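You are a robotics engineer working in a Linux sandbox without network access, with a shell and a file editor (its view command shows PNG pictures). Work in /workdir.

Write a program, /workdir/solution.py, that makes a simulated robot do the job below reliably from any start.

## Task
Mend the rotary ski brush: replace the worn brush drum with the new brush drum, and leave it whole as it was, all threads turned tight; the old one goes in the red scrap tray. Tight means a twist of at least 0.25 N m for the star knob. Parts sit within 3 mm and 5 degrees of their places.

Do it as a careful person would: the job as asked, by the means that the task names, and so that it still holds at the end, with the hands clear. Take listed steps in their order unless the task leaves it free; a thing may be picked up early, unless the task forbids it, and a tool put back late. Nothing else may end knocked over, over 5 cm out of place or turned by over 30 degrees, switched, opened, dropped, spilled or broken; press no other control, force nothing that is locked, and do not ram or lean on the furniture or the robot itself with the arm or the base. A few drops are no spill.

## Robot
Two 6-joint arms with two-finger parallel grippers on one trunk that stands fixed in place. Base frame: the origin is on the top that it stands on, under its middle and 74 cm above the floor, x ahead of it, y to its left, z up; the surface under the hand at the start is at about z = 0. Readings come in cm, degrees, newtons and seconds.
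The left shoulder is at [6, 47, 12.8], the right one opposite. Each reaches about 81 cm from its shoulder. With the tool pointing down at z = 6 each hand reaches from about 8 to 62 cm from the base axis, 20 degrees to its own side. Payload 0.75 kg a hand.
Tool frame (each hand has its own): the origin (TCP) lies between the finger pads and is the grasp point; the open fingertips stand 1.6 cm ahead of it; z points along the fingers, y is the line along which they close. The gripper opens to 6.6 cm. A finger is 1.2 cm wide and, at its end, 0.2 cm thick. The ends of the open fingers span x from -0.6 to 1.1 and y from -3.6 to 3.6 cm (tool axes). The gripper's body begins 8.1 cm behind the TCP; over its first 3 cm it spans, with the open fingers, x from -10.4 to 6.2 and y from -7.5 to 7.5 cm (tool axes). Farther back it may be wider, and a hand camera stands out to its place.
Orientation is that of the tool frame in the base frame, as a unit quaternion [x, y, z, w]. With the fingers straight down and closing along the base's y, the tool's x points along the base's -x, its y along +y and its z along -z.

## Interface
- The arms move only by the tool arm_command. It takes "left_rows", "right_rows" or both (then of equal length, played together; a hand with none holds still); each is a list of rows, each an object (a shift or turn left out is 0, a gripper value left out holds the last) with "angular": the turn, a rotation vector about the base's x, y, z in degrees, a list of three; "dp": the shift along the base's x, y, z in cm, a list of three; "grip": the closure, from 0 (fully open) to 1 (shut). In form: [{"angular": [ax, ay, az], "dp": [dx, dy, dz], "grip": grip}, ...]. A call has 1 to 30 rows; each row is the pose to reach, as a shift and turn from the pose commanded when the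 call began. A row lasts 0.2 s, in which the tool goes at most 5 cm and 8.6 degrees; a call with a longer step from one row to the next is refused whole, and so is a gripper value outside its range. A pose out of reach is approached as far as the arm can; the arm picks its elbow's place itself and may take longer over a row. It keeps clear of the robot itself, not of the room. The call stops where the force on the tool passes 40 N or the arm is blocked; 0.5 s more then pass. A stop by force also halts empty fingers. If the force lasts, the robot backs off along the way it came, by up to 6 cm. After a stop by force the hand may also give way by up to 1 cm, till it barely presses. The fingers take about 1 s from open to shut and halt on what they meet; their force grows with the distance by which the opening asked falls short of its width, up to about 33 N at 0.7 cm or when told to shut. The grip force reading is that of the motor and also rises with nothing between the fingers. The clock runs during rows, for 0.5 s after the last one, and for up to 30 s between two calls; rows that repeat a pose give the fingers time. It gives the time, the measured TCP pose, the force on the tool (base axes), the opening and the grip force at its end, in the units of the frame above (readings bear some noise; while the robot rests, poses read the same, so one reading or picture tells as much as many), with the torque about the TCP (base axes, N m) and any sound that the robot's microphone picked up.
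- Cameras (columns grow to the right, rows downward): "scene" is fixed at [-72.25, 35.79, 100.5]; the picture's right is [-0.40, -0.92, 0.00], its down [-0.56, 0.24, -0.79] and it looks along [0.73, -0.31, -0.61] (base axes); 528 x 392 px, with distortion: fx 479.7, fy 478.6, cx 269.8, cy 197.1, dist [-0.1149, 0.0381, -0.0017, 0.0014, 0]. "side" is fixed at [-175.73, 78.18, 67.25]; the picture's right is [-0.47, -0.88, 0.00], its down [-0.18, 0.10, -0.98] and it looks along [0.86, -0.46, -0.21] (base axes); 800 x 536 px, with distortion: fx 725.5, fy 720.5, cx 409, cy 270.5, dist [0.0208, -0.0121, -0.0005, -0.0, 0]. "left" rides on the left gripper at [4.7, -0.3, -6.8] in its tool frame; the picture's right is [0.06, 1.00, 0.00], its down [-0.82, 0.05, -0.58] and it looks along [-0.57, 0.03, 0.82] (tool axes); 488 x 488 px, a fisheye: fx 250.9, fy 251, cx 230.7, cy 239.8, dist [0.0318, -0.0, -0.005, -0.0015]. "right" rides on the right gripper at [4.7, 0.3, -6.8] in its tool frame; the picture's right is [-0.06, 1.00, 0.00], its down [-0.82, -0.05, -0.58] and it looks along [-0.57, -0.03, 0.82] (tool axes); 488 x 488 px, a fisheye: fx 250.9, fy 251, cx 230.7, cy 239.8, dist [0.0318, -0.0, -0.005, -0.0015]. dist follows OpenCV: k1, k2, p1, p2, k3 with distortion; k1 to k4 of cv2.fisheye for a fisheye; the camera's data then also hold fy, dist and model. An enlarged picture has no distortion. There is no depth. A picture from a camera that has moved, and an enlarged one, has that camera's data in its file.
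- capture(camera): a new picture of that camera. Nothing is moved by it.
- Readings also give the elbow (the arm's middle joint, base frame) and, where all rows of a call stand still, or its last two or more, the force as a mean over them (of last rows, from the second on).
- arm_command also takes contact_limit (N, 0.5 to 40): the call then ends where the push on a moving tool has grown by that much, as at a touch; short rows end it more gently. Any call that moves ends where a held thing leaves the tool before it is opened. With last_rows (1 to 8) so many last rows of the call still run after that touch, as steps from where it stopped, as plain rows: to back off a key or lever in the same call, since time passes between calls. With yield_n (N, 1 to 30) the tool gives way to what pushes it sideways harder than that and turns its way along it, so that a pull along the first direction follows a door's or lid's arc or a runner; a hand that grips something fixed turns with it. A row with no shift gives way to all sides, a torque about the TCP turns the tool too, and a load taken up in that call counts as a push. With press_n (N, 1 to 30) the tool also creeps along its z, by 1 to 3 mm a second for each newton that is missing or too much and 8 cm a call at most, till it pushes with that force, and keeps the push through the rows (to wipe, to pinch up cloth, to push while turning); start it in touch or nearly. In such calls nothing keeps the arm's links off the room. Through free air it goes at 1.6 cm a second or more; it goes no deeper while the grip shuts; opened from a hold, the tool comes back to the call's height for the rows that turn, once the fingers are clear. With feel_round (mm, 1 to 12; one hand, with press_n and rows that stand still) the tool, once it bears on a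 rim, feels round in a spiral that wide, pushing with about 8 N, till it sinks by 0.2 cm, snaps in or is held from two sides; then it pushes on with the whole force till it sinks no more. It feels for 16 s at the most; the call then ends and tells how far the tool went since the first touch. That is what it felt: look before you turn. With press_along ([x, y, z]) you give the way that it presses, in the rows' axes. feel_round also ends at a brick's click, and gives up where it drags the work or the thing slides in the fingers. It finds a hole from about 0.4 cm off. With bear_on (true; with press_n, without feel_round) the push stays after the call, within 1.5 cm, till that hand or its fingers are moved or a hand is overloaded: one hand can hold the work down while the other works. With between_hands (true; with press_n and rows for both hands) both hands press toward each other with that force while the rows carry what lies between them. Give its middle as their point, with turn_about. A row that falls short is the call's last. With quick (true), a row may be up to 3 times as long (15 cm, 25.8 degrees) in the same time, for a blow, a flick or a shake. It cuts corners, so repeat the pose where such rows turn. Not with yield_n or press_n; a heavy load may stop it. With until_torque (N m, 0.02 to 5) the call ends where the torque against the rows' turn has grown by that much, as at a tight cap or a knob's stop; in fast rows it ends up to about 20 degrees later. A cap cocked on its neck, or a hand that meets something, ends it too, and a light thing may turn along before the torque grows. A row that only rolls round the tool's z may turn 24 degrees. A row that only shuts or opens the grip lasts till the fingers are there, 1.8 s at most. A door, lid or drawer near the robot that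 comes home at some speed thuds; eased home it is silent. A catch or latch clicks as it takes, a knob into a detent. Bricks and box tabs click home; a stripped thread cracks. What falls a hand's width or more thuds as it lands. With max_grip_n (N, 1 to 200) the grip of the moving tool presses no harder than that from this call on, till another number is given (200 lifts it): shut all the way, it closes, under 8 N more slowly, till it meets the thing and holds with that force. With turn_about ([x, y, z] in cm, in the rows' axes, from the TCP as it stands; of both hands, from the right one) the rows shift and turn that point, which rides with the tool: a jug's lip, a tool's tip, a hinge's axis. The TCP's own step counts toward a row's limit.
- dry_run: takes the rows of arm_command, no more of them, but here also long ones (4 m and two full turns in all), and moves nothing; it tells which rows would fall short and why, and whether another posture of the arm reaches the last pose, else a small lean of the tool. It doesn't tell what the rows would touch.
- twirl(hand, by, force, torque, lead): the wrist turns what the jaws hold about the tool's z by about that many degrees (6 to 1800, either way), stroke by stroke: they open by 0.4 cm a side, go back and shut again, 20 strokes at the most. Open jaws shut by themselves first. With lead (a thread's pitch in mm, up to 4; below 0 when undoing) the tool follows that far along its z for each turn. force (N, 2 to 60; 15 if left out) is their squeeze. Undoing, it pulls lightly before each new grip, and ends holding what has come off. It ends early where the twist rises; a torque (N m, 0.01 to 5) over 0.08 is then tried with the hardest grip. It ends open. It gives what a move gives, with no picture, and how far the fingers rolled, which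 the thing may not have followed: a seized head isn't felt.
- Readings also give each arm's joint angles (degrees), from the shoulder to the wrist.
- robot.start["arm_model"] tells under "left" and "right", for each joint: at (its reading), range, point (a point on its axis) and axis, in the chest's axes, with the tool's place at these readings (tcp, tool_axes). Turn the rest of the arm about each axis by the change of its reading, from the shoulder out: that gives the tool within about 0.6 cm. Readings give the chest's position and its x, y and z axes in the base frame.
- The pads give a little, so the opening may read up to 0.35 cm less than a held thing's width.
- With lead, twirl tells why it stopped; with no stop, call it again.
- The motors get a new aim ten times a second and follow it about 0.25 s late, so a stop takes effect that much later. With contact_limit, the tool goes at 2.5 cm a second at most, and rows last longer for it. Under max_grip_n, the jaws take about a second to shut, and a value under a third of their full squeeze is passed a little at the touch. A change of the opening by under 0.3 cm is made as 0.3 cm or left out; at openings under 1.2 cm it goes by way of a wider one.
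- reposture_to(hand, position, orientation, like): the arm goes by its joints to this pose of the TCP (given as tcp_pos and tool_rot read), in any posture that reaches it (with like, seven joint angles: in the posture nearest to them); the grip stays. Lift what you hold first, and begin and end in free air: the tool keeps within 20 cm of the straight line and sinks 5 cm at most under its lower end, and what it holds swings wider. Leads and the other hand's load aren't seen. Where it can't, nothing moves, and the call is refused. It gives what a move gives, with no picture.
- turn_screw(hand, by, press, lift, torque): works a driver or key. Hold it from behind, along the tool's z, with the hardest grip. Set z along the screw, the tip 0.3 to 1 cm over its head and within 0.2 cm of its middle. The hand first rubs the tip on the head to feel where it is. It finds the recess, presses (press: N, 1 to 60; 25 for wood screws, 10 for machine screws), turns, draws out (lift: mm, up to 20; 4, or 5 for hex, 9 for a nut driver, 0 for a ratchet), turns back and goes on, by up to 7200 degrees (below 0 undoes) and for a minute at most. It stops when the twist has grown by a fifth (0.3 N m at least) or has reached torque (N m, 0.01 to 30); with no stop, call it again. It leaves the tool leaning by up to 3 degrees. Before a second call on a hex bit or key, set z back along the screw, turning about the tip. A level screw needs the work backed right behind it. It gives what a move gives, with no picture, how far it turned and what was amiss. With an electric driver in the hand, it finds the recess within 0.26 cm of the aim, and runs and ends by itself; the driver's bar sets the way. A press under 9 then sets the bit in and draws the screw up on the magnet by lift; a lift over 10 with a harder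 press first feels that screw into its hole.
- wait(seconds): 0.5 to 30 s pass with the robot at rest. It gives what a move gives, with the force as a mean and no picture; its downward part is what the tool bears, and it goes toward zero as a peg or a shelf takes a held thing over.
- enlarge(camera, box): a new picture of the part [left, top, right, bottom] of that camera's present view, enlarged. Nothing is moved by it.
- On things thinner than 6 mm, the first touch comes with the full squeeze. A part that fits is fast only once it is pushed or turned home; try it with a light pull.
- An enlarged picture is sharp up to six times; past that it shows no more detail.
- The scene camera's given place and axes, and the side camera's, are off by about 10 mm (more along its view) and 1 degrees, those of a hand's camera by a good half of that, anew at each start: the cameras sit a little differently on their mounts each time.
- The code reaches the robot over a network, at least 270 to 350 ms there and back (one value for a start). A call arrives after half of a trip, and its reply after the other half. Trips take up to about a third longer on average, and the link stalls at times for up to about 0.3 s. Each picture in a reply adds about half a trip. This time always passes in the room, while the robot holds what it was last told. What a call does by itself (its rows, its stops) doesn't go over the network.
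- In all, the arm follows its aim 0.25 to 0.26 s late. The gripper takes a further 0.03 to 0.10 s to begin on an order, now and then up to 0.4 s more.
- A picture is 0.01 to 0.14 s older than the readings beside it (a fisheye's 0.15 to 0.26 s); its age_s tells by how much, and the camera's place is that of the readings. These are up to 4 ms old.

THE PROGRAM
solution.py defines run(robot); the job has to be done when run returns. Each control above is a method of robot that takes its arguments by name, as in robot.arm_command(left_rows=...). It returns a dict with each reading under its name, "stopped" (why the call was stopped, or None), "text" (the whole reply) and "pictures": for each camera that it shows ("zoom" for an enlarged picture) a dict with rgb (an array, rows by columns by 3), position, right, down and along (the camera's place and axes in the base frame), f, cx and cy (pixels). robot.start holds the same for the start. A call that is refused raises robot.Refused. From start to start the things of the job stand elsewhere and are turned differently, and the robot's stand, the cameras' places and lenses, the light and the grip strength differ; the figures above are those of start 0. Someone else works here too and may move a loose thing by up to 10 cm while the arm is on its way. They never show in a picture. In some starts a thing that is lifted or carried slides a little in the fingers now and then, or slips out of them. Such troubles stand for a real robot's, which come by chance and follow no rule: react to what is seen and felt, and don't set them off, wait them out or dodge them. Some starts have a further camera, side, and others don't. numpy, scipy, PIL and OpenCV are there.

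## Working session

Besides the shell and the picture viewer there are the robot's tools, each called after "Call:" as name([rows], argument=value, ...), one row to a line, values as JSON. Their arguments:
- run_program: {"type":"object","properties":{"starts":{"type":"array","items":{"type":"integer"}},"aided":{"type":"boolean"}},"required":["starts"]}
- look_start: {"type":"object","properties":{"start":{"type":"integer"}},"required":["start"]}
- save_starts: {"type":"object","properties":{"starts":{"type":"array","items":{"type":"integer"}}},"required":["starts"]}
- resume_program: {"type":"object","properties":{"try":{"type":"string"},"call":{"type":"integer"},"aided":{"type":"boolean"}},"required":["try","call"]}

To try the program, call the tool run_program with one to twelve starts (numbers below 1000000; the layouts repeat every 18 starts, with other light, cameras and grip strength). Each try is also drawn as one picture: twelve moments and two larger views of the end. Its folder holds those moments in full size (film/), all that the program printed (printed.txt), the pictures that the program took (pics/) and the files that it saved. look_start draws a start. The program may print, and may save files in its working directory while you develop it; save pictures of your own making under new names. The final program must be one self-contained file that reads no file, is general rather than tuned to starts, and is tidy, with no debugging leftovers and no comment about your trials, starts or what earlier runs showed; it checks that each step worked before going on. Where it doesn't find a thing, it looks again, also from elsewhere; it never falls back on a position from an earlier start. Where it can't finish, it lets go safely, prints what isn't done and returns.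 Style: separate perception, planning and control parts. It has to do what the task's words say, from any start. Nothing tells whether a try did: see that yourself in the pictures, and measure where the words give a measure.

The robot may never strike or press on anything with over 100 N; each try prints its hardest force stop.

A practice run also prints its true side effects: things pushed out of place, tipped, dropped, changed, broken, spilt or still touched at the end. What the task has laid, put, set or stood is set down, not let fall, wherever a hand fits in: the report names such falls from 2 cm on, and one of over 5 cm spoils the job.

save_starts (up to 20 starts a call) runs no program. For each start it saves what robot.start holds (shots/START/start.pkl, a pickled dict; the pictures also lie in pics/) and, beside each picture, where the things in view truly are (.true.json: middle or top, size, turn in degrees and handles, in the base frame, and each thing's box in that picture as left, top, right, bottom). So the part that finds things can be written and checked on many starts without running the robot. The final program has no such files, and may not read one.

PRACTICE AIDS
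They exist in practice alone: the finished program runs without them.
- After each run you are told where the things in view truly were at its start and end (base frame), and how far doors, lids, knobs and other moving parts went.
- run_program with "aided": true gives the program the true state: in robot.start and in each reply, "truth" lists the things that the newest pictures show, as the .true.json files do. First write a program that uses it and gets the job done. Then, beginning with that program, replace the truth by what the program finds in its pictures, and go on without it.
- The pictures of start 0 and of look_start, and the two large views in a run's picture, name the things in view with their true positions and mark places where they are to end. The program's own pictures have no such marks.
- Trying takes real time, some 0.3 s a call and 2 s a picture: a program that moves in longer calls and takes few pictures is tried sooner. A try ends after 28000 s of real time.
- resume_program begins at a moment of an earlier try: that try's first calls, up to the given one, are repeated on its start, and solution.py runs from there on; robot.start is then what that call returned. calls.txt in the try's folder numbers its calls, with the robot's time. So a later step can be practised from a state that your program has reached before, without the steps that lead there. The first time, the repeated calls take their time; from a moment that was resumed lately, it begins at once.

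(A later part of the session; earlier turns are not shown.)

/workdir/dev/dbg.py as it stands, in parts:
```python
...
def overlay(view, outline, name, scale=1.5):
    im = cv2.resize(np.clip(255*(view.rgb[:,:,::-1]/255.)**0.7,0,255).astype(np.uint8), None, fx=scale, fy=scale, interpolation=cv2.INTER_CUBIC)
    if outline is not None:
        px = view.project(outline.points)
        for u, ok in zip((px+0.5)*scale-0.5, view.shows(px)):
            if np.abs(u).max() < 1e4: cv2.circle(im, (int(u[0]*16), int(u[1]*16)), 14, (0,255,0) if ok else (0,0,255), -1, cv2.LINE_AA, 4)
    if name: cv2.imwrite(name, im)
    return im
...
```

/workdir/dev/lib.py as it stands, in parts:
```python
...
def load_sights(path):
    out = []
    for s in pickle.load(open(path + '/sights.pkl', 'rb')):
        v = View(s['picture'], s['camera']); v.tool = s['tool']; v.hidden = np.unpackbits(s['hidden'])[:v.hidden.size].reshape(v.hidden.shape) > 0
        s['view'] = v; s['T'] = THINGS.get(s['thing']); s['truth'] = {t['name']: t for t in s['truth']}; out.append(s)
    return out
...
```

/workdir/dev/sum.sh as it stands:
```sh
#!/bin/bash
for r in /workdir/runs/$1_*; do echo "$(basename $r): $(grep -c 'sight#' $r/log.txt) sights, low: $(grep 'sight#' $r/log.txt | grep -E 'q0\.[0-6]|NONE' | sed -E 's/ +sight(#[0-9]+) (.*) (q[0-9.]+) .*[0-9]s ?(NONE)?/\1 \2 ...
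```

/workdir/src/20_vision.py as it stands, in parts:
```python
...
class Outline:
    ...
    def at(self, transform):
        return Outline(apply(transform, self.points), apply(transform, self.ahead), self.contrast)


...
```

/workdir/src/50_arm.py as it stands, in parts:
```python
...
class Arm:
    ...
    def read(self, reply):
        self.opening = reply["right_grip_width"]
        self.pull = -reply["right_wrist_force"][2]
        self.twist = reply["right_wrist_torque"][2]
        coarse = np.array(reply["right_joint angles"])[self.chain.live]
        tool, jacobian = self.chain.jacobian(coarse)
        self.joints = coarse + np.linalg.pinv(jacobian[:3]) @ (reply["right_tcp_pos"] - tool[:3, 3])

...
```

Call:
run_program(starts=[126,127,128,129,130,131,132,133,134,135,136,137], aided=true)

```text
start 126: the program ran to its end; ended at 882 s after 479 calls; force stops 0; side effects: none; picture: runs/037_start126/film.png
truly, at the start (base frame, cm): new brush drum middle [12.2, 0.0, 3.5], turned -148.0 degrees; clamp disc middle [3.5, -16.3, 10.4], turned -45.0 degrees; dust guard middle [4.4, -15.4, 7.8], turned -45.0 degrees; star knob middle [3.5, -16.3, 13.5], turned -45.0 degrees; worn brush drum middle [3.5, -16.3, 6.3], turned -45.0 degrees; scrap top [31.1, -26.8, 0.4], turned 177.0 degrees; red scrap tray middle [31.1, -26.8, 1.5], turned 177.0 degrees; leaflet middle [45.2, -7.3, 13.3], turned -51.0 degrees
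truly, at the end (base frame, cm): new brush drum middle [3.7, -16.2, 6.3], turned -106.0 degrees; clamp disc middle [3.8, -16.2, 10.4], turned -46.0 degrees; dust guard middle [4.6, -15.4, 7.8], turned -46.0 degrees; star knob middle [3.7, -16.3, 13.5], turned -20.0 degrees; worn brush drum middle [31.3, -26.9, 3.9], turned -89.0 degrees; scrap top [31.1, -26.8, 0.4], turned 177.0 degrees; red scrap tray middle [31.1, -26.8, 1.5], turned 177.0 degrees; leaflet middle [45.2, -7.3, 13.3], turned -51.0 degrees
done 479 882.3

start 127: the program ran to its end; ended at 1200 s after 597 calls; force stops 0; side effects: none; picture: runs/037_start127/film.png
truly, at the start (base frame, cm): new brush drum middle [32.2, -25.2, 3.5], turned 38.0 degrees; clamp disc middle [7.1, -12.7, 10.4], turned -45.0 degrees; dust guard middle [7.9, -11.9, 7.8], turned -45.0 degrees; star knob middle [7.1, -12.7, 13.5], turned -45.0 degrees; worn brush drum middle [7.1, -12.7, 6.3], turned -45.0 degrees; scrap top [19.6, -33.8, 0.4], turned -115.0 degrees; red scrap tray middle [19.6, -33.8, 1.5], turned -115.0 degrees
truly, at the end (base frame, cm): new brush drum middle [7.2, -12.7, 6.3], turned 134.0 degrees; clamp disc middle [7.1, -12.7, 10.4], turned -21.0 degrees; dust guard middle [8.0, -11.9, 7.8], turned -47.0 degrees; star knob middle [7.2, -12.7, 13.5], turned -18.0 degrees; worn brush drum middle [19.7, -34.1, 3.9], turned -77.0 degrees; scrap top [19.6, -33.8, 0.4], turned -115.0 degrees; red scrap tray middle [19.6, -33.8, 1.5], turned -115.0 degrees
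Trouble: the clamp disc slipped out of the fingers
Trouble: the clamp disc slipped out of the fingers
Trouble: the clamp disc slipped out of the fingers
Trouble: the clamp disc slipped out of the fingers
done 597 1200.0

start 128: the program ran to its end; ended at 907 s after 487 calls; force stops 0; side effects: none; picture: runs/037_start128/film.png
truly, at the start (base frame, cm): new brush drum middle [49.7, -30.4, 3.5], turned 180.0 degrees; clamp disc middle [10.6, -16.3, 10.4], turned -45.0 degrees; dust guard middle [11.5, -15.4, 7.8], turned -45.0 degrees; star knob middle [10.6, -16.3, 13.5], turned -45.0 degrees; worn brush drum middle [10.6, -16.3, 6.3], turned -45.0 degrees; scrap top [34.3, -25.2, 0.4], turned 67.0 degrees; red scrap tray middle [34.3, -25.2, 1.5], turned 67.0 degrees; brush stand middle [10.6, -16.3, 6.6], turned -45.0 degrees
truly, at the end (base frame, cm): new brush drum middle [10.6, -16.3, 6.3], turned -106.0 degrees; clamp disc middle [10.5, -16.3, 10.4], turned -34.0 degrees; dust guard middle [11.4, -15.5, 7.8], turned -46.0 degrees; star knob middle [10.6, -16.3, 13.5], turned -66.0 degrees; worn brush drum middle [34.4, -25.3, 3.9], turned -105.0 degrees; scrap top [34.3, -25.1, 0.4], turned 67.0 degrees; red scrap tray middle [34.3, -25.1, 1.5], turned 67.0 degrees; leaflet middle [56.9, -8.5, 13.3], turned -54.0 degrees
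Trouble: the clamp disc is not in its seat
done 487 907.3

start 129: the program ran to its end; ended at 947 s after 526 calls; force stops 0; side effects: none; picture: runs/037_start129/film.png
truly, at the start (base frame, cm): new brush drum middle [16.2, -36.3, 3.5], turned 112.0 degrees; clamp disc middle [3.5, -16.3, 10.4], turned -45.0 degrees; dust guard middle [4.4, -15.4, 7.8], turned -45.0 degrees; star knob middle [3.5, -16.3, 13.5], turned -45.0 degrees; worn brush drum middle [3.5, -16.3, 6.3], turned -45.0 degrees; scrap top [24.4, -24.6, 0.4], turned 66.0 degrees; red scrap tray middle [24.4, -24.6, 1.5], turned 66.0 degrees; leaflet middle [41.3, -4.0, 13.3], turned -38.0 degrees
truly, at the end (base frame, cm): new brush drum middle [3.5, -16.3, 6.3], turned 75.0 degrees; clamp disc middle [3.6, -16.3, 10.4], turned -41.0 degrees; dust guard middle [4.4, -15.5, 7.8], turned -45.0 degrees; star knob middle [3.6, -16.3, 13.5], turned -16.0 degrees; worn brush drum middle [24.6, -24.6, 3.9], turned -72.0 degrees; scrap top [24.4, -24.6, 0.4], turned 66.0 degrees; red scrap tray middle [24.4, -24.6, 1.5], turned 66.0 degrees; leaflet middle [41.3, -4.0, 13.3], turned -38.0 degrees
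Trouble: the knob's thread did not catch
done 526 946.9

start 130: the program ran to its end; ended at 881 s after 477 calls; force stops 0; side effects: none; picture: runs/037_start130/film.png
truly, at the start (base frame, cm): new brush drum middle [17.5, -20.1, 3.5], turned 9.0 degrees; clamp disc middle [3.5, -16.3, 10.4], turned -45.0 degrees; dust guard middle [4.4, -15.4, 7.8], turned -45.0 degrees; star knob middle [3.5, -16.3, 13.5], turned -45.0 degrees; worn brush drum middle [3.5, -16.3, 6.3], turned -45.0 degrees; scrap top [52.3, -27.9, 0.4], turned 60.0 degrees; red scrap tray middle [52.3, -27.9, 1.5], turned 60.0 degrees; leaflet middle [32.8, 7.0, 13.3], turned -36.0 degrees
truly, at the end (base frame, cm): new brush drum middle [3.5, -16.2, 6.3], turned 15.0 degrees; clamp disc middle [3.5, -16.2, 10.4], turned -46.0 degrees; dust guard middle [4.3, -15.3, 7.8], turned -45.0 degrees; star knob middle [3.5, -16.3, 13.5], turned -16.0 degrees; worn brush drum middle [52.5, -28.1, 3.9], turned -65.0 degrees; scrap top [52.3, -27.9, 0.4], turned 60.0 degrees; red scrap tray middle [52.3, -27.9, 1.5], turned 60.0 degrees; leaflet middle [32.8, 7.0, 13.3], turned -36.0 degrees
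done 477 881.3

start 131: the program ran to its end; ended at 964 s after 506 calls; force stops 0; side effects: none; picture: runs/037_start131/film.png
truly, at the start (base frame, cm): new brush drum middle [25.4, -36.1, 3.5], turned 178.0 degrees; clamp disc middle [10.6, -16.3, 10.4], turned -45.0 degrees; dust guard middle [11.5, -15.4, 7.8], turned -45.0 degrees; star knob middle [10.6, -16.3, 13.5], turned -45.0 degrees; worn brush drum middle [10.6, -16.3, 6.3], turned -45.0 degrees; scrap top [32.5, -18.4, 0.4], turned 20.0 degrees; red scrap tray middle [32.5, -18.4, 1.5], turned 20.0 degrees; brush stand middle [10.6, -16.3, 6.6], turned -45.0 degrees
truly, at the end (base frame, cm): new brush drum middle [10.5, -16.3, 6.3], turned -105.0 degrees; clamp disc middle [10.7, -16.2, 10.4], turned -47.0 degrees; dust guard middle [11.5, -15.4, 7.8], turned -45.0 degrees; star knob middle [10.6, -16.3, 13.5], turned -10.0 degrees; worn brush drum middle [32.6, -18.3, 3.9], turned -76.0 degrees; scrap top [32.5, -18.4, 0.4], turned 20.0 degrees; red scrap tray middle [32.5, -18.4, 1.5], turned 20.0 degrees
Trouble: the stand is not to be seen
done 506 964.2

start 132: the program ran to its end; ended at 896 s after 472 calls; force stops 0; side effects: none; picture: runs/037_start132/film.png
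truly, at the start (base frame, cm): new brush drum middle [55.6, -25.6, 3.5], turned 0.0 degrees; clamp disc middle [10.6, -16.3, 10.4], turned -45.0 degrees; dust guard middle [11.5, -15.4, 7.8], turned -45.0 degrees; star knob middle [10.6, -16.3, 13.5], turned -45.0 degrees; worn brush drum middle [10.6, -16.3, 6.3], turned -45.0 degrees; scrap top [39.5, -21.8, 0.4], turned -160.0 degrees; red scrap tray middle [39.5, -21.8, 1.5], turned -160.0 degrees
truly, at the end (base frame, cm): new brush drum middle [10.5, -16.3, 6.3], turned 75.0 degrees; clamp disc middle [10.6, -16.3, 10.4], turned -48.0 degrees; dust guard middle [11.3, -15.4, 7.8], turned -44.0 degrees; star knob middle [10.6, -16.3, 13.5], turned -15.0 degrees; worn brush drum middle [39.5, -21.6, 3.9], turned -85.0 degrees; scrap top [39.5, -21.8, 0.4], turned -160.0 degrees; red scrap tray middle [39.5, -21.8, 1.5], turned -160.0 degrees
done 472 896.2

start 133: the program ran to its end; ended at 1008 s after 546 calls; force stops 0; side effects: none; picture: runs/037_start133/film.png
truly, at the start (base frame, cm): new brush drum middle [15.4, -35.8, 3.5], turned 41.0 degrees; clamp disc middle [10.6, -16.3, 10.4], turned -45.0 degrees; dust guard middle [11.5, -15.4, 7.8], turned -45.0 degrees; star knob middle [10.6, -16.3, 13.5], turned -45.0 degrees; worn brush drum middle [10.6, -16.3, 6.3], turned -45.0 degrees; scrap top [33.3, -10.6, 0.4], turned -18.0 degrees; red scrap tray middle [33.3, -10.6, 1.5], turned -18.0 degrees; brush stand middle [10.6, -16.3, 6.6], turned -45.0 degrees
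truly, at the end (base frame, cm): new brush drum middle [10.6, -16.3, 6.3], turned -45.0 degrees; clamp disc middle [10.5, -16.2, 10.4], turned -24.0 degrees; dust guard middle [11.4, -15.5, 7.8], turned -45.0 degrees; star knob middle [10.6, -16.3, 13.5], turned -69.0 degrees; worn brush drum middle [33.3, -10.3, 3.9], turned -93.0 degrees; scrap top [33.3, -10.6, 0.4], turned -18.0 degrees; red scrap tray middle [33.3, -10.6, 1.5], turned -18.0 degrees
Trouble: the dust guard is askew
done 546 1007.6

start 134: the program ran to its end; ended at 927 s after 472 calls; force stops 0; side effects: none; picture: runs/037_start134/film.png
truly, at the start (base frame, cm): new brush drum middle [15.8, -29.5, 3.5], turned -105.0 degrees; clamp disc middle [10.6, -16.3, 10.4], turned -45.0 degrees; dust guard middle [11.5, -15.4, 7.8], turned -45.0 degrees; star knob middle [10.6, -16.3, 13.5], turned -45.0 degrees; worn brush drum middle [10.6, -16.3, 6.3], turned -45.0 degrees; scrap top [37.4, -26.5, 0.4], turned -165.0 degrees; red scrap tray middle [37.4, -26.5, 1.5], turned -165.0 degrees; brush stand middle [10.6, -16.3, 6.6], turned -45.0 degrees; leaflet middle [52.2, -4.5, 13.3], turned -40.0 degrees
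truly, at the end (base frame, cm): new brush drum middle [10.6, -16.2, 6.3], turned -105.0 degrees; clamp disc middle [10.7, -16.3, 10.4], turned -47.0 degrees; dust guard middle [11.5, -15.3, 7.8], turned -44.0 degrees; star knob middle [10.6, -16.3, 13.5], turned -66.0 degrees; worn brush drum middle [37.4, -26.5, 3.9], turned -92.0 degrees; scrap top [37.4, -26.4, 0.4], turned -165.0 degrees; red scrap tray middle [37.4, -26.4, 1.5], turned -165.0 degrees; leaflet middle [52.2, -4.5, 13.3], turned -40.0 degrees
done 472 927.0

start 135: the program ran to its end; ended at 1007 s after 550 calls; force stops 0; side effects: none; picture: runs/037_start135/film.png
truly, at the start (base frame, cm): new brush drum middle [46.7, -31.5, 3.5], turned 107.0 degrees; clamp disc middle [10.6, -16.3, 10.4], turned -45.0 degrees; dust guard middle [11.5, -15.4, 7.8], turned -45.0 degrees; star knob middle [10.6, -16.3, 13.5], turned -45.0 degrees; worn brush drum middle [10.6, -16.3, 6.3], turned -45.0 degrees; scrap top [33.0, -19.4, 0.4], turned 17.0 degrees; red scrap tray middle [33.0, -19.4, 1.5], turned 17.0 degrees; brush stand middle [10.6, -16.3, 6.6], turned -45.0 degrees
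truly, at the end (base frame, cm): new brush drum middle [10.6, -16.3, 6.3], turned -105.0 degrees; clamp disc middle [10.5, -16.4, 10.4], turned -25.0 degrees; dust guard middle [11.4, -15.5, 7.8], turned -44.0 degrees; star knob middle [10.6, -16.3, 13.5], turned -70.0 degrees; worn brush drum middle [33.1, -19.8, 3.9], turned -125.0 degrees; scrap top [33.0, -19.4, 0.4], turned 17.0 degrees; red scrap tray middle [33.0, -19.4, 1.5], turned 17.0 degrees
Trouble: the new drum slipped out of the fingers
done 550 1006.5

start 136: the program ran to its end; ended at 893 s after 483 calls; force stops 0; side effects: none; picture: runs/037_start136/film.png
truly, at the start (base frame, cm): new brush drum middle [54.5, -29.6, 3.5], turned 87.0 degrees; clamp disc middle [10.6, -16.3, 10.4], turned -45.0 degrees; dust guard middle [11.5, -15.4, 7.8], turned -45.0 degrees; star knob middle [10.6, -16.3, 13.5], turned -45.0 degrees; worn brush drum middle [10.6, -16.3, 6.3], turned -45.0 degrees; scrap top [29.5, -37.0, 0.4], turned -179.0 degrees; red scrap tray middle [29.5, -37.0, 1.5], turned -179.0 degrees; brush stand middle [10.6, -16.3, 6.6], turned -45.0 degrees
truly, at the end (base frame, cm): new brush drum middle [10.6, -16.2, 6.3], turned -165.0 degrees; clamp disc middle [10.6, -16.2, 10.4], turned -46.0 degrees; dust guard middle [11.5, -15.3, 7.8], turned -45.0 degrees; star knob middle [10.6, -16.3, 13.5], turned -15.0 degrees; worn brush drum middle [29.6, -37.0, 3.9], turned -105.0 degrees; scrap top [29.5, -37.0, 0.4], turned -179.0 degrees; red scrap tray middle [29.5, -37.0, 1.5], turned -179.0 degrees; leaflet middle [58.3, -7.8, 13.3], turned -48.0 degrees
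done 483 892.4

start 137: the program ran to its end; ended at 930 s after 505 calls; force stops 0; side effects: none; picture: runs/037_start137/film.png
truly, at the start (base frame, cm): new brush drum middle [40.0, -30.8, 3.5], turned 134.0 degrees; clamp disc middle [3.5, -16.3, 10.4], turned -45.0 degrees; dust guard middle [4.4, -15.4, 7.8], turned -45.0 degrees; star knob middle [3.5, -16.3, 13.5], turned -45.0 degrees; worn brush drum middle [3.5, -16.3, 6.3], turned -45.0 degrees; scrap top [21.9, -27.8, 0.4], turned 92.0 degrees; red scrap tray middle [21.9, -27.8, 1.5], turned 92.0 degrees; leaflet middle [50.4, -10.2, 13.3], turned -43.0 degrees
truly, at the end (base frame, cm): new brush drum middle [3.6, -16.3, 6.3], turned -164.0 degrees; clamp disc middle [3.5, -16.3, 10.4], turned -57.0 degrees; dust guard middle [4.4, -15.5, 7.8], turned -46.0 degrees; star knob middle [3.5, -16.3, 13.5], turned -10.0 degrees; worn brush drum middle [21.7, -27.4, 3.9], turned -78.0 degrees; scrap top [21.9, -27.8, 0.4], turned 92.0 degrees; red scrap tray middle [21.9, -27.8, 1.5], turned 92.0 degrees; leaflet middle [50.4, -10.2, 13.3], turned -43.0 degrees
Trouble: the clamp disc slipped out of the fingers
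done 505 929.7
```

```bash
cd /workdir; dev/sum.sh 037 210 6
```

```text
037_start126: 65 sights, low: #60 star knob q0.66; done 479 882.3
037_start127: 86 sights, low: #42 clamp disc q0.25NONE;#47 clamp disc q0.29NONE;#52 clamp disc q0.26NONE;#57 clamp disc q0.24NONE; done 597 1200.0
   >> 284 ['stopped in row 5 (right hand): the held thing left the tool; the commanded pose is now the measured one']
!!!! MISHAP 285 584.8 the clamp disc slipped out of the fingers p[ 45.05 -28.37  11.18] az-55 err[25.92 -5.29 -8.82] w0.0 F[-2.3, -0.2, 0.7] Tz-0.03
   >> 312 ['stopped in row 5 (right hand): the held thing left the tool; the commanded pose is now the measured one']
!!!! MISHAP 313 636.0 the clamp disc slipped out of the fingers p[ 44.78 -28.11  12.62] az-50 err[29.9  -1.47 -7.38] w0.0 F[-5.4, -0.6, -0.6] Tz-0.03
   >> 340 ['stopped in row 1 (right hand): the held thing left the tool; the commanded pose is now the measured one']
!!!! MISHAP 341 687.0 the clamp disc slipped out of the fingers p[ 44.82 -26.96   3.04] az-60 err[ 22.92  -8.71 -26.96] w0.0 F[-3.7, -0.1, 0.1] Tz-0.05
037_start128: 71 sights, low: #44 clamp disc q0.51NONE; done 487 907.3
!!!! MISHAP 298 541.0 the clamp disc is not in its seat p[ 10.44 -16.34  18.52] az-0 err[0.   0.12 0.02] w6.57 F[-0.2, 0.0, -3.6] Tz0.03
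037_start129: 74 sights, low: #2 brush q0.63;#4 brush q0.43NONE; done 526 946.9
!!!! MISHAP 367 617.9 the knob's thread did not catch p[  2.44 -16.19  15.48] az-40 err[-0.12 -0.11 -0.02] w3.55 F[-0.7, 0.6, -4.9] Tz-0.03 | star knob [3.3, -16.3, 15.1] y-100.0 t2 f13.9
037_start130: 66 sights, low: #27 clamp disc q0.65; done 477 881.3
037_start131: 75 sights, low: #0 brush q0.66;#1 brush q0.43NONE;#2 brush q0.39NONE;#3 brush q0.52NONE;#4 brush q0.44NONE;#5 brush q0.57NONE;#6 brush q0.58;#7 brush q0.43NONE;#8 brush q0.44NONE; done 506 964.2
!!!! MISHAP 26 45.0 the stand is not to be seen p[ 10.16 -15.96  18.84] az0 err[-0.04 -0.   -0.05] w6.61 F[3.7, 6.2, 1.0] Tz0.12
037_start132: 66 sights, low: #4 brush q0.67; done 472 896.2
037_start133: 78 sights, low: #40 clamp disc q0.14NONE; done 546 1007.6
   ** MOVED 267 arm_command clamp disc [36.6, -46.6, 0.6] -> [35.9, -45.7, 0.6] yaw -119.0 -119.0 tilt 0
   ** MOVED 268 enlarge clamp disc [35.9, -45.7, 0.6] -> [32.3, -41.1, 0.6] yaw -119.0 -130.0 tilt 0
   >> 295 ['the right tool went since the first touch: [0.25, 0.02, -1.19]', 'stopped in row 3 (right hand): it sank and bears again, or is held from two sides; the commanded pose is now the measured one']
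   >> 298 ['the right tool went since the first touch: [-0.01, 0.02, -1.54]', 'stopped in row 3 (right hand): it sank and bears again, or is held from two sides; the commanded pose is now the measured one']
!!!! MISHAP 348 611.5 the dust guard is askew p[ 11.14 -16.    25.17] az-9 err[-0.03  0.14  0.01] w2.14 F[-0.3, 1.9, -4.6] Tz0.07 | dust guard [11.6, -15.2, 20.1] y-36.0 t0 f15.5
037_start134: 66 sights, low: #4 brush q0.69; done 472 927.0
037_start135: 80 sights, low: #4 brush q0.67;#35 new drum q0.02NONE;#37 F3 q0.16NONE;#40 new drum q0.12NONE;#41 new drum q0.19NONE;#45 new drum q0.23NONE;#46 new drum q0.69NONE;#48 F3 q0.15NONE;#60 clamp disc q0.64; done 550 1006.5
   ** MOVED 232 arm_command new brush drum [46.7, -31.5, 3.5] -> [43.2, -35.2, 3.5] yaw 107.0 105.0 tilt 0
   >> 251 ['stopped in row 5 (right hand): the held thing left the tool; the commanded pose is now the measured one']
!!!! MISHAP 252 486.5 the new drum slipped out of the fingers p[ 41.09 -32.96  11.01] az-139 err[18.1  -6.39 -9.49] w0.0 F[-0.6, 0.0, -1.6] Tz0.02
037_start136: 66 sights, low:  done 483 892.4
037_start137: 72 sights, low: #3 brush q0.68;#44 clamp disc q0.15NONE; done 505 929.7
   >> 186 ['stopped in row 1 (right hand): the held thing left the tool; the commanded pose is now the measured one']
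!!!! MISHAP 187 400.2 the clamp disc slipped out of the fingers p[  4.42 -16.81  17.03] az-20 err[-44.56  19.77  12.53] w0.0 F[0.8, -0.6, 0.1] Tz-0.01
   ** MOVED 296 arm_command clamp disc [50.8, -33.0, 0.6] -> [50.1, -34.0, 0.6] yaw -104.0 -105.0 tilt 0
   ** MOVED 297 enlarge clamp disc [50.1, -34.0, 0.6] -> [47.1, -38.1, 0.6] yaw -105.0 -110.0 tilt 0
   ** MOVED 298 dry_run clamp disc [47.1, -38.1, 0.6] -> [45.4, -40.4, 0.6] yaw -110.0 -110.0 tilt 0
```

```bash
cd /workdir; grep -n -B14 -A3 -m3 "held thing left" runs/037_start127/log.txt | cut -c1-215 | tail -62
```

```text
353- [272 561.2] stand_up clamp disc
354- [272 561.2] approach clamp disc
355-    [274 570.6] follow  7  p[ 45.76 -28.58   5.96] az-56 err[ 0.47 -0.16 -0.04] w6.6 F[2.6, -0.2, 2.7] Tz-0.02 
356-   sight#40 clamp disc q0.76 [ 44.95 -27.9   -0.07] y-95.0 t0.0 d [-0.    0.02 -0.03] | clamp disc [45.1, -27.9, 0.6] y-103.0 t0 f0.0 0.2s 
357- [275 570.6] grasp clamp disc  
358-    [276 572.7] follow  6 1  p[ 45.25 -28.17   4.13] az-55 err[-0.04  0.22  0.05] w6.6 F[1.9, 0.1, 2.6] Tz0.04 
359-    [277 573.8] follow   p[ 45.2  -28.18   3.04] az-55 err[-0.09  0.21  0.06] w6.6 F[1.0, 0.9, 2.7] Tz-0.02 
360-    [278 574.9] follow   p[ 45.25 -28.27   2.17] az-55 err[-0.04  0.12 -0.01] w6.6 F[0.3, -0.5, 3.1] Tz0.04 
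361-    [279 576.0] follow   p[ 45.21 -28.29   1.47] az-55 err[-0.08  0.1  -0.  ] w6.6 F[2.4, 2.0, 1.9] Tz0.05 
362-    [279 576.0] lower  False p[ 45.21 -28.29   1.47] az-55 err[-0.08  0.1  -0.  ] w6.6 F[2.4, 2.0, 1.9] Tz0.05 
363-    [280 578.0] grip 0  p[ 45.11 -28.36   1.42] az-55 err[-0.18  0.03 -0.05] w4.16 F[0.1, 0.5, 3.0] Tz-0.04 
364-    [281 579.1] follow   1  p[ 45.14 -28.41   2.33] az-55 err[-0.15 -0.02 -0.64] w4.16 F[-0.9, -0.4, -4.3] Tz-0.03 | clamp disc [45.1, -28.0, 1.5] y-103.0 t0 f0.9 
365- [281 579.1] put_on 
366- [282 579.1] check_stand 
367:   >> 284 ['stopped in row 5 (right hand): the held thing left the tool; the commanded pose is now the measured one']
368-!!!! MISHAP 285 584.8 the clamp disc slipped out of the fingers p[ 45.05 -28.37  11.18] az-55 err[25.92 -5.29 -8.82] w0.0 F[-2.3, -0.2, 0.7] Tz-0.03
369-[285 584.8] recover 
370-    [286 587.1] follow  3 1  p[ 44.99 -28.37  19.43] az-55 err[-0.06 -0.    0.43] w3.0 F[0.0, 0.8, -4.1] Tz0.04 
--
386- [300 613.4] stand_up clamp disc
387- [300 613.4] approach clamp disc
388-    [302 621.9] follow  7  p[ 44.71 -28.08   5.73] az-50 err[-0.05 -0.02 -0.27] w6.6 F[2.2, -0.1, 2.6] Tz-0.07 
389-   sight#45 clamp disc q0.79 [ 44.41 -27.67  -0.07] y0.1 t0.0 d [ 0.05 -0.07 -0.03] | clamp disc [44.6, -27.6, 0.6] y-99.0 t0 f0.0 0.2s 
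390- [303 621.9] grasp clamp disc  
391-    [304 623.9] follow  6 1  p[ 44.74 -28.03   4.25] az-50 err[-0.06  0.1   0.17] w6.6 F[1.9, -0.4, 3.1] Tz0.03 
392-    [305 625.0] follow   p[ 44.79 -28.05   3.12] az-50 err[-0.01  0.08  0.14] w6.6 F[2.5, 0.2, 2.6] Tz-0.08 
393-    [306 626.1] follow   p[ 44.81 -28.05   2.28] az-50 err[0.01 0.08 0.11] w6.6 F[-0.7, -0.3, 2.3] Tz-0.04 
394-    [307 627.2] follow   p[ 44.76 -28.08   1.52] az-50 err[-0.04  0.05  0.04] w6.6 F[2.5, 0.5, 2.2] Tz-0.02 
395-    [307 627.2] lower  False p[ 44.76 -28.08   1.52] az-50 err[-0.04  0.05  0.04] w6.6 F[2.5, 0.5, 2.2] Tz-0.02 
396-    [308 629.2] grip 0  p[ 44.66 -28.14   1.44] az-50 err[-0.14 -0.01 -0.04] w4.19 F[1.7, -0.5, 3.8] Tz0.09 
397-    [309 630.2] follow   1  p[ 44.65 -28.14   2.5 ] az-50 err[-0.15 -0.01 -0.48] w4.19 F[-0.5, -0.8, -4.2] Tz0.0 | clamp disc [44.5, -27.7, 1.7] y-99.0 t0 f1.1 
398- [309 630.2] put_on 
399- [310 630.2] check_stand 
400:   >> 312 ['stopped in row 5 (right hand): the held thing left the tool; the commanded pose is now the measured one']
401-!!!! MISHAP 313 636.0 the clamp disc slipped out of the fingers p[ 44.78 -28.11  12.62] az-50 err[29.9  -1.47 -7.38] w0.0 F[-5.4, -0.6, -0.6] Tz-0.03
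402-[313 636.0] recover 
403-    [314 638.5] follow  3 1  p[ 45.22 -28.01  18.85] az-50 err[ 0.44  0.1  -0.15] w3.0 F[-0.2, 0.9, -4.7] Tz0.05 
--
419- [328 664.8] stand_up clamp disc
420- [328 664.8] approach clamp disc
421-    [330 673.5] follow  7  p[ 44.86 -27.35   5.5 ] az-60 err[-0.17 -0.34 -0.51] w6.6 F[2.3, 0.3, 1.7] Tz0.04 
422-   sight#50 clamp disc q0.82 [ 44.74 -26.55  -0.27] y0.1 t0.0 d [ 0.01 -0.06 -0.23] | clamp disc [44.9, -26.5, 0.6] y-90.0 t0 f0.0 0.2s 
423- [331 673.5] grasp clamp disc  
424-    [332 675.6] follow  6 1  p[ 45.11 -27.23   3.86] az-60 err[ 0.06 -0.16 -0.02] w6.6 F[-5.9, -1.6, 1.5] Tz0.01 
425-    [333 676.7] follow   p[ 45.11 -27.01   2.78] az-60 err[0.06 0.06 0.  ] w6.6 F[-3.0, -1.4, 2.3] Tz0.04 
426-    [334 677.8] follow   p[ 45.05 -26.98   2.14] az-60 err[0.   0.09 0.15] w6.6 F[1.9, -0.5, 2.5] Tz0.06 
427-    [335 678.9] follow   p[ 44.93 -26.98   1.44] az-60 err[-0.12  0.09  0.16] w6.6 F[1.6, 0.6, 3.5] Tz0.05 
428-    [335 678.9] lower  False p[ 44.93 -26.98   1.44] az-60 err[-0.12  0.09  0.16] w6.6 F[1.6, 0.6, 3.5] Tz0.05 
429-    [336 681.0] grip 0  p[ 44.9  -26.99   1.42] az-60 err[-0.15  0.08  0.14] w4.29 F[1.0, -0.4, 4.8] Tz0.11 
430-    [337 682.1] follow   1  p[ 44.84 -27.05   2.33] az-60 err[-0.21  0.02 -0.45] w4.29 F[-1.4, -0.3, -4.6] Tz-0.04 | clamp disc [44.8, -26.6, 1.5] y-90.0 t0 f0.9 
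431- [337 682.1] put_on 
432- [338 682.1] check_stand 
433:   >> 340 ['stopped in row 1 (right hand): the held thing left the tool; the commanded pose is now the measured one']
434-!!!! MISHAP 341 687.0 the clamp disc slipped out of the fingers p[ 44.82 -26.96   3.04] az-60 err[ 22.92  -8.71 -26.96] w0.0 F[-3.7, -0.1, 0.1] Tz-0.05
435-[341 687.0] recover 
436-    [342 689.8] follow  3 1  p[ 45.   -26.99  18.88] az-60 err[ 0.18 -0.02 -0.12] w3.0 F[-1.0, -1.0, -4.1] Tz0.0 
```

```bash
cd /workdir; head -32 runs/037_start131/log.txt | cut -c1-200; cat > tmp/v.py <<'EOF'
exec(open('/workdir/dev/lib.py').read())
import sys
S = load_sights('runs/'+sys.argv[1]); ims=[]
for a in sys.argv[2:]:
    s = S[int(a)]; ims.append(cv2.resize(overlay(s['view'], s['T'].outline.at(s['found']), None, 1.5), (600,600), interpolation=cv2.INTER_AREA))
n = min(len(ims), 3)
while len(ims) % n: ims.append(ims[0]*0)
cv2.imwrite('tmp/m.png', np.vstack([np.hstack(ims[i:i+n]) for i in range(0, len(ims), n)]))
EOF
cp tmp/v.py dev/v.py; python3 dev/v.py 037_start131 0 1 2 3 4 5
```

```text
[0 0] get_bearings 
    [1 4.6] follow    p[ 37.99 -40.06  31.82] az-90 err[-0.01 -0.06 -0.18] w6.61 F[-6.3, 1.9, -5.2] Tz0.11 
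    [3 7.2] follow    p[ 32.93 -22.02  31.96] az-70 err[-0.07 -0.02 -0.04] w6.61 F[-5.2, -2.9, -3.9] Tz0.1 
    [5 10.1] follow    p[ 15.2  -22.02  30.06] az-30 err[ 0.2  -0.02  0.06] w6.61 F[3.6, 2.9, 2.0] Tz-0.08 
   find brush [(10.9, -10.1, 131), (59.7, -15.9, -137), (11.7, -13.9, 39), (15.1, -16.3, -46)] | brush [10.6, -16.3, 6.6] y-45.0 t0 f0.0 2.4s
   find new drum [(25.2, -33.9, 5), (22.3, -35.9, 15), (11.3, -9.1, 21), (15.1, -19.2, 45)] | new drum [25.4, -36.1, 3.5] y178.0 t0 f0.0 2.9s
   find scrap tray [(30.6, -16.5, 15), (33.3, -13.4, 15), (15.9, -68.3, 43), (20.8, -73.6, 47)] | scrap tray [32.5, -18.4, 1.5] y20.0 t0 f0.0 2.5s
    [8 20.6] follow    p[ 14.59 -11.43  29.84] az-20 err[-0.03  0.04 -0.16] w6.61 F[-3.6, -7.1, -4.6] Tz0.05 
   sight#0 brush q0.66 [  7.98 -15.67   1.45] y130.9 t4.6 d [-2.88 -5.57  1.45] | brush [10.6, -16.3, 6.6] y-45.0 t0 f0.0 0.4s 
 [9 20.6] calibrate 
    [11 24.1] follow    p[  9.07 -15.56  25.29] az0 err[ 0.04  0.11 -0.12] w6.61 F[2.5, 5.5, 2.2] Tz-0.11 
   sight#1 brush q0.43 [  9.94 -15.1    0.78] y130.2 t3.9 d [ 0.9   0.57 -0.63] | brush [10.6, -16.3, 6.6] y-45.0 t0 f0.0 0.3s NONE
    [13 27.9] follow    p[ 12.3  -20.58  22.57] az-56 err[-0.09  0.06  0.16] w6.61 F[3.0, 4.7, 2.3] Tz0.13 
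   sight#2 brush q0.39 [ 10.19 -14.03   1.24] y129.9 t6.1 d [ 1.16  1.64 -0.16] | brush [10.6, -16.3, 6.6] y-45.0 t0 f0.0 0.3s NONE
    [15 30.7] follow    p[  9.13 -15.54  19.35] az-31 err[ 0.1   0.13 -0.06] w6.61 F[-2.4, -5.6, -3.1] Tz-0.12 
   sight#3 brush q0.52 [  9.05 -15.91   0.96] y129.3 t4.7 d [ 0.01 -0.25 -0.45] | brush [10.6, -16.3, 6.6] y-45.0 t0 f0.0 0.3s NONE
    [17 33.4] follow    p[ 20.95 -17.83  23.29] az-10 err[ 0.1  -0.08 -0.12] w6.61 F[-5.8, -5.2, -2.2] Tz-0.11 
   sight#4 brush q0.44 [  9.15 -14.78   1.02] y130.1 t3.5 d [ 0.12  0.89 -0.39] | brush [10.6, -16.3, 6.6] y-45.0 t0 f0.0 0.3s NONE
    [19 36.1] follow    p[ 15.06 -15.62  20.37] az0 err[ 0.03  0.05 -0.04] w6.61 F[4.6, 6.7, 1.2] Tz0.04 
   sight#5 brush q0.57 [  8.89 -15.28   0.91] y129.6 t3.8 d [-0.14  0.39 -0.5 ] | brush [10.6, -16.3, 6.6] y-45.0 t0 f0.0 0.3s NONE
    [21 39.1] follow    p[  8.92 -15.72  20.4 ] az0 err[-0.11 -0.05 -0.01] w6.61 F[-0.3, 0.5, 3.0] Tz-0.12 
   sight#6 brush q0.58 [  9.46 -16.19   0.92] y129.8 t3.4 d [ 0.43 -0.52 -0.49] | brush [10.6, -16.3, 6.6] y-45.0 t0 f0.0 0.3s 
    [23 42.0] follow    p[ 10.25 -15.85  18.86] az29 err[ 0.05  0.11 -0.03] w6.61 F[-2.9, -7.5, -1.7] Tz-0.14 
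   sight#7 brush q0.43 [ 10.36 -15.29   0.59] y129.9 t2.1 d [ 0.16  0.67 -0.31] | brush [10.6, -16.3, 6.6] y-45.0 t0 f0.0 0.3s NONE
    [25 45.0] follow    p[ 10.16 -15.96  18.84] az0 err[-0.04 -0.   -0.05] w6.61 F[3.7, 6.2, 1.0] Tz0.12 
   sight#8 brush q0.44 [ 10.54 -14.81   0.77] y129.4 t2.7 d [ 0.34  1.14 -0.12] | brush [10.6, -16.3, 6.6] y-45.0 t0 f0.0 0.3s NONE
!!!! MISHAP 26 45.0 the stand is not to be seen p[ 10.16 -15.96  18.84] az0 err[-0.04 -0.   -0.05] w6.61 F[3.7, 6.2, 1.0] Tz0.12
[26 45.0] recover 
    [27 46.9] follow  7 1  p[ 10.07 -16.    19.02] az0 err[-0.09 -0.04  0.02] w6.61 F[-1.0, 1.1, -3.2] Tz-0.02 
    [28 47.9] grip 7  p[ 10.08 -16.    19.05] az0 err[-0.08 -0.04  0.05] w6.61 F[1.2, 1.0, -4.2] Tz-0.02 
[28 47.9] get_bearings 
    [29 50.8] follow    p[21.89 -8.01 31.98] az-40 err[-0.11 -0.01 -0.02] w6.61 F[-5.6, -7.1, -4.8] Tz0.05 
```

View /workdir/tmp/m.png

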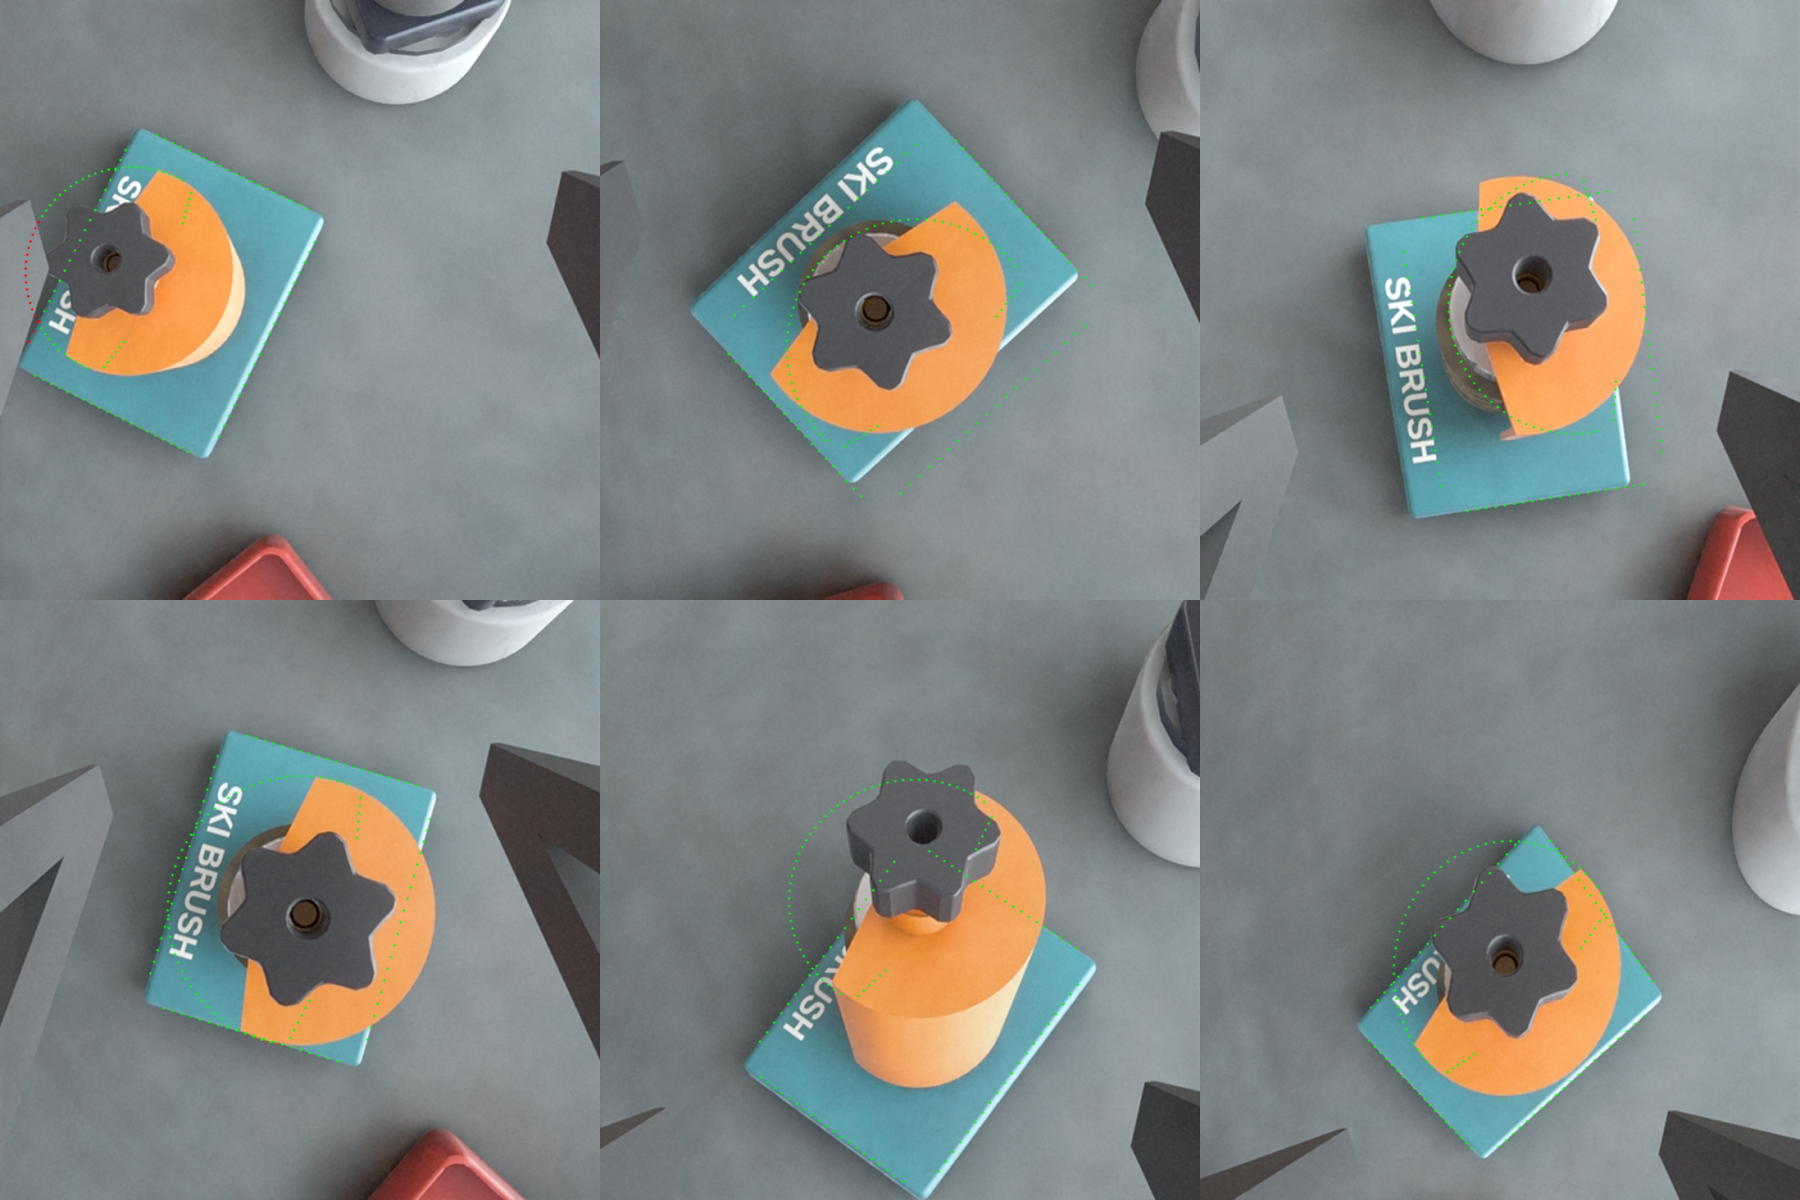

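```bash
cd /workdir; cat dev/t15.py; grep -n -E "grip 0|held thing|MISHAP" runs/037_start127/log.txt | cut -c1-170 | sed -n 1,22p; for r in runs/037_*; do echo $r $(grep -A8 "grasp clamp" $r/log.txt | grep "grip 0" | sed -E 's/.*p\[ *([0-9.-]+) +([0-9.-]+) +([0-9.-]+) *\].* (w[0-9.]+).*/\1,\2,\3:\4/'); done
```

```text
import pickle, sys
log = pickle.load(open(f'/workdir/runs/{sys.argv[1]}/calls.pkl','rb'))
names = sys.argv[4:] or ['star knob','brush stand']
for n in range(int(sys.argv[2]), int(sys.argv[3])+1):
    name, kw, r = log[n-1]
    if 't' not in r: print(n, name); continue
    T = {t['name']: t for t in r.get('truth') or []}
    print(n, name, r['t'], r['right_tcp_pos'], r['right_grip_width'], r['right_wrist_force'], r['right_wrist_torque'], '|', ' | '.join(f"{T[k].get('centre')} y{T[k]['yaw']} t{T[k].get('tilt')} f{T[k].get('foot_top_z')}" for k in names if k in T))
215:    [162 395.7] grip 0  p[  7.79 -12.71  12.91] az-0 err[0.06 0.07 0.11] w2.31 F[1.5, 0.8, 5.2] Tz0.07 
248:    [187 440.0] grip 0  p[  7.48 -12.8   11.15] az-10 err[ 0.    0.08 -0.2 ] w4.26 F[-1.1, -2.1, 2.6] Tz-0.01 
281:    [213 485.2] grip 0  p[  6.91 -12.82   8.13] az-10 err[ 0.02 -0.02 -0.17] w5.21 F[0.2, -1.3, 2.2] Tz-0.11 
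317:    [242 525.7] grip 0  p[ 31.87 -25.22   5.27] az-102 err[-0.15  0.   -0.1 ] w5.25 F[1.4, 0.2, 5.7] Tz0.04 
363:    [280 578.0] grip 0  p[ 45.11 -28.36   1.42] az-55 err[-0.18  0.03 -0.05] w4.16 F[0.1, 0.5, 3.0] Tz-0.04 
367:   >> 284 ['stopped in row 5 (right hand): the held thing left the tool; the commanded pose is now the measured one']
368:!!!! MISHAP 285 584.8 the clamp disc slipped out of the fingers p[ 45.05 -28.37  11.18] az-55 err[25.92 -5.29 -8.82] w0.0 F[-2.3, -0.2, 0.7] Tz-0.03
396:    [308 629.2] grip 0  p[ 44.66 -28.14   1.44] az-50 err[-0.14 -0.01 -0.04] w4.19 F[1.7, -0.5, 3.8] Tz0.09 
400:   >> 312 ['stopped in row 5 (right hand): the held thing left the tool; the commanded pose is now the measured one']
401:!!!! MISHAP 313 636.0 the clamp disc slipped out of the fingers p[ 44.78 -28.11  12.62] az-50 err[29.9  -1.47 -7.38] w0.0 F[-5.4, -0.6, -0.6] Tz-0.03
429:    [336 681.0] grip 0  p[ 44.9  -26.99   1.42] az-60 err[-0.15  0.08  0.14] w4.29 F[1.0, -0.4, 4.8] Tz0.11 
433:   >> 340 ['stopped in row 1 (right hand): the held thing left the tool; the commanded pose is now the measured one']
434:!!!! MISHAP 341 687.0 the clamp disc slipped out of the fingers p[ 44.82 -26.96   3.04] az-60 err[ 22.92  -8.71 -26.96] w0.0 F[-3.7, -0.1, 0.1] Tz-0.05
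462:    [365 732.6] grip 0  p[ 46.06 -28.94   1.45] az-65 err[ 0.12  0.09 -0.02] w4.26 F[1.3, 0.0, 4.0] Tz0.02 
466:   >> 369 ['heard: thud', 'stopped in row 10 (right hand): the held thing left the tool; the commanded pose is now the measured one']
467:!!!! MISHAP 370 740.5 the clamp disc slipped out of the fingers p[ 46.19 -28.68  23.52] az-65 err[27.07 -5.63 -6.48] w0.0 F[-1.4, -0.3, -1.2] Tz-0.02
495:    [394 786.2] grip 0  p[ 46.2  -28.87   1.49] az-55 err[0.17 0.23 0.03] w4.19 F[2.0, 0.6, 3.4] Tz0.09 
539:    [430 835.8] grip 0  p[ 38.78 -50.53   9.65] az-119 err[-0.12  0.15  0.01] w2.28 F[-0.8, -0.3, 3.6] Tz-0.06 
585:    [467 887.1] grip 0  p[ 36.98 -37.76   1.68] az-70 err[-0.13 -0.01  0.02] w3.56 F[4.2, -2.8, 5.0] Tz0.06 
725:    [567 1153.2] grip 0  p[  7.1  -12.8   14.19] az16 err[ 0.05 -0.01  0.02] w3.56 F[-2.6, -9.2, -0.5] Tz-0.2 
739:    [575 1166.1] grip 0  p[  7.01 -12.81  14.12] az16 err[-0.04 -0.02 -0.03] w3.56 F[-1.6, -5.2, 0.7] Tz-0.08 
751:    [582 1177.9] grip 0  p[  7.24 -12.75  14.11] az15 err[ 0.19  0.04 -0.01] w3.53 F[-1.6, -6.2, 0.2] Tz-0.18 
runs/037_start126 4.66,-16.79,11.31:w4.29 49.14,-38.55,1.04:w4.29
runs/037_start127 7.48,-12.8,11.15:w4.26 45.11,-28.36,1.42:w4.16 44.66,-28.14,1.44:w4.19 44.9,-26.99,1.42:w4.29 46.06,-28.94,1.45:w4.26 46.2,-28.87,1.49:w4.19
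runs/037_start128 10.94,-16.58,11.43:w4.26 19.27,-6.01,1.31:w4.26
runs/037_start129 3.34,-16.38,11.17:w4.28 47.16,-30.51,1.61:w4.3
runs/037_start130 5.77,-16.63,11.26:w4.15 29.47,-18.21,1.08:w4.2
runs/037_start131 11.76,-16.8,11.44:w4.26 29.39,-48.66,1.39:w4.21
runs/037_start132 11.7,-16.32,11.27:w4.28 21.6,-6.04,1.42:w4.22
runs/037_start133 10.91,-16.11,11.16:w4.29 32.71,-40.94,1.64:w4.26
runs/037_start134 10.88,-16.32,11.44:w4.26 49.33,-38.52,1.38:w4.2
runs/037_start135 11.36,-16.39,11.32:w4.26 20.9,-32.65,1.37:w4.28
runs/037_start136 9.99,-16.05,11.35:w4.17 45.1,-40.5,1.3:w4.21
runs/037_start137 4.43,-16.76,11.3:w4.26 4.34,-16.71,11.4:w4.14 45.34,-41.6,1.59:w4.23
```

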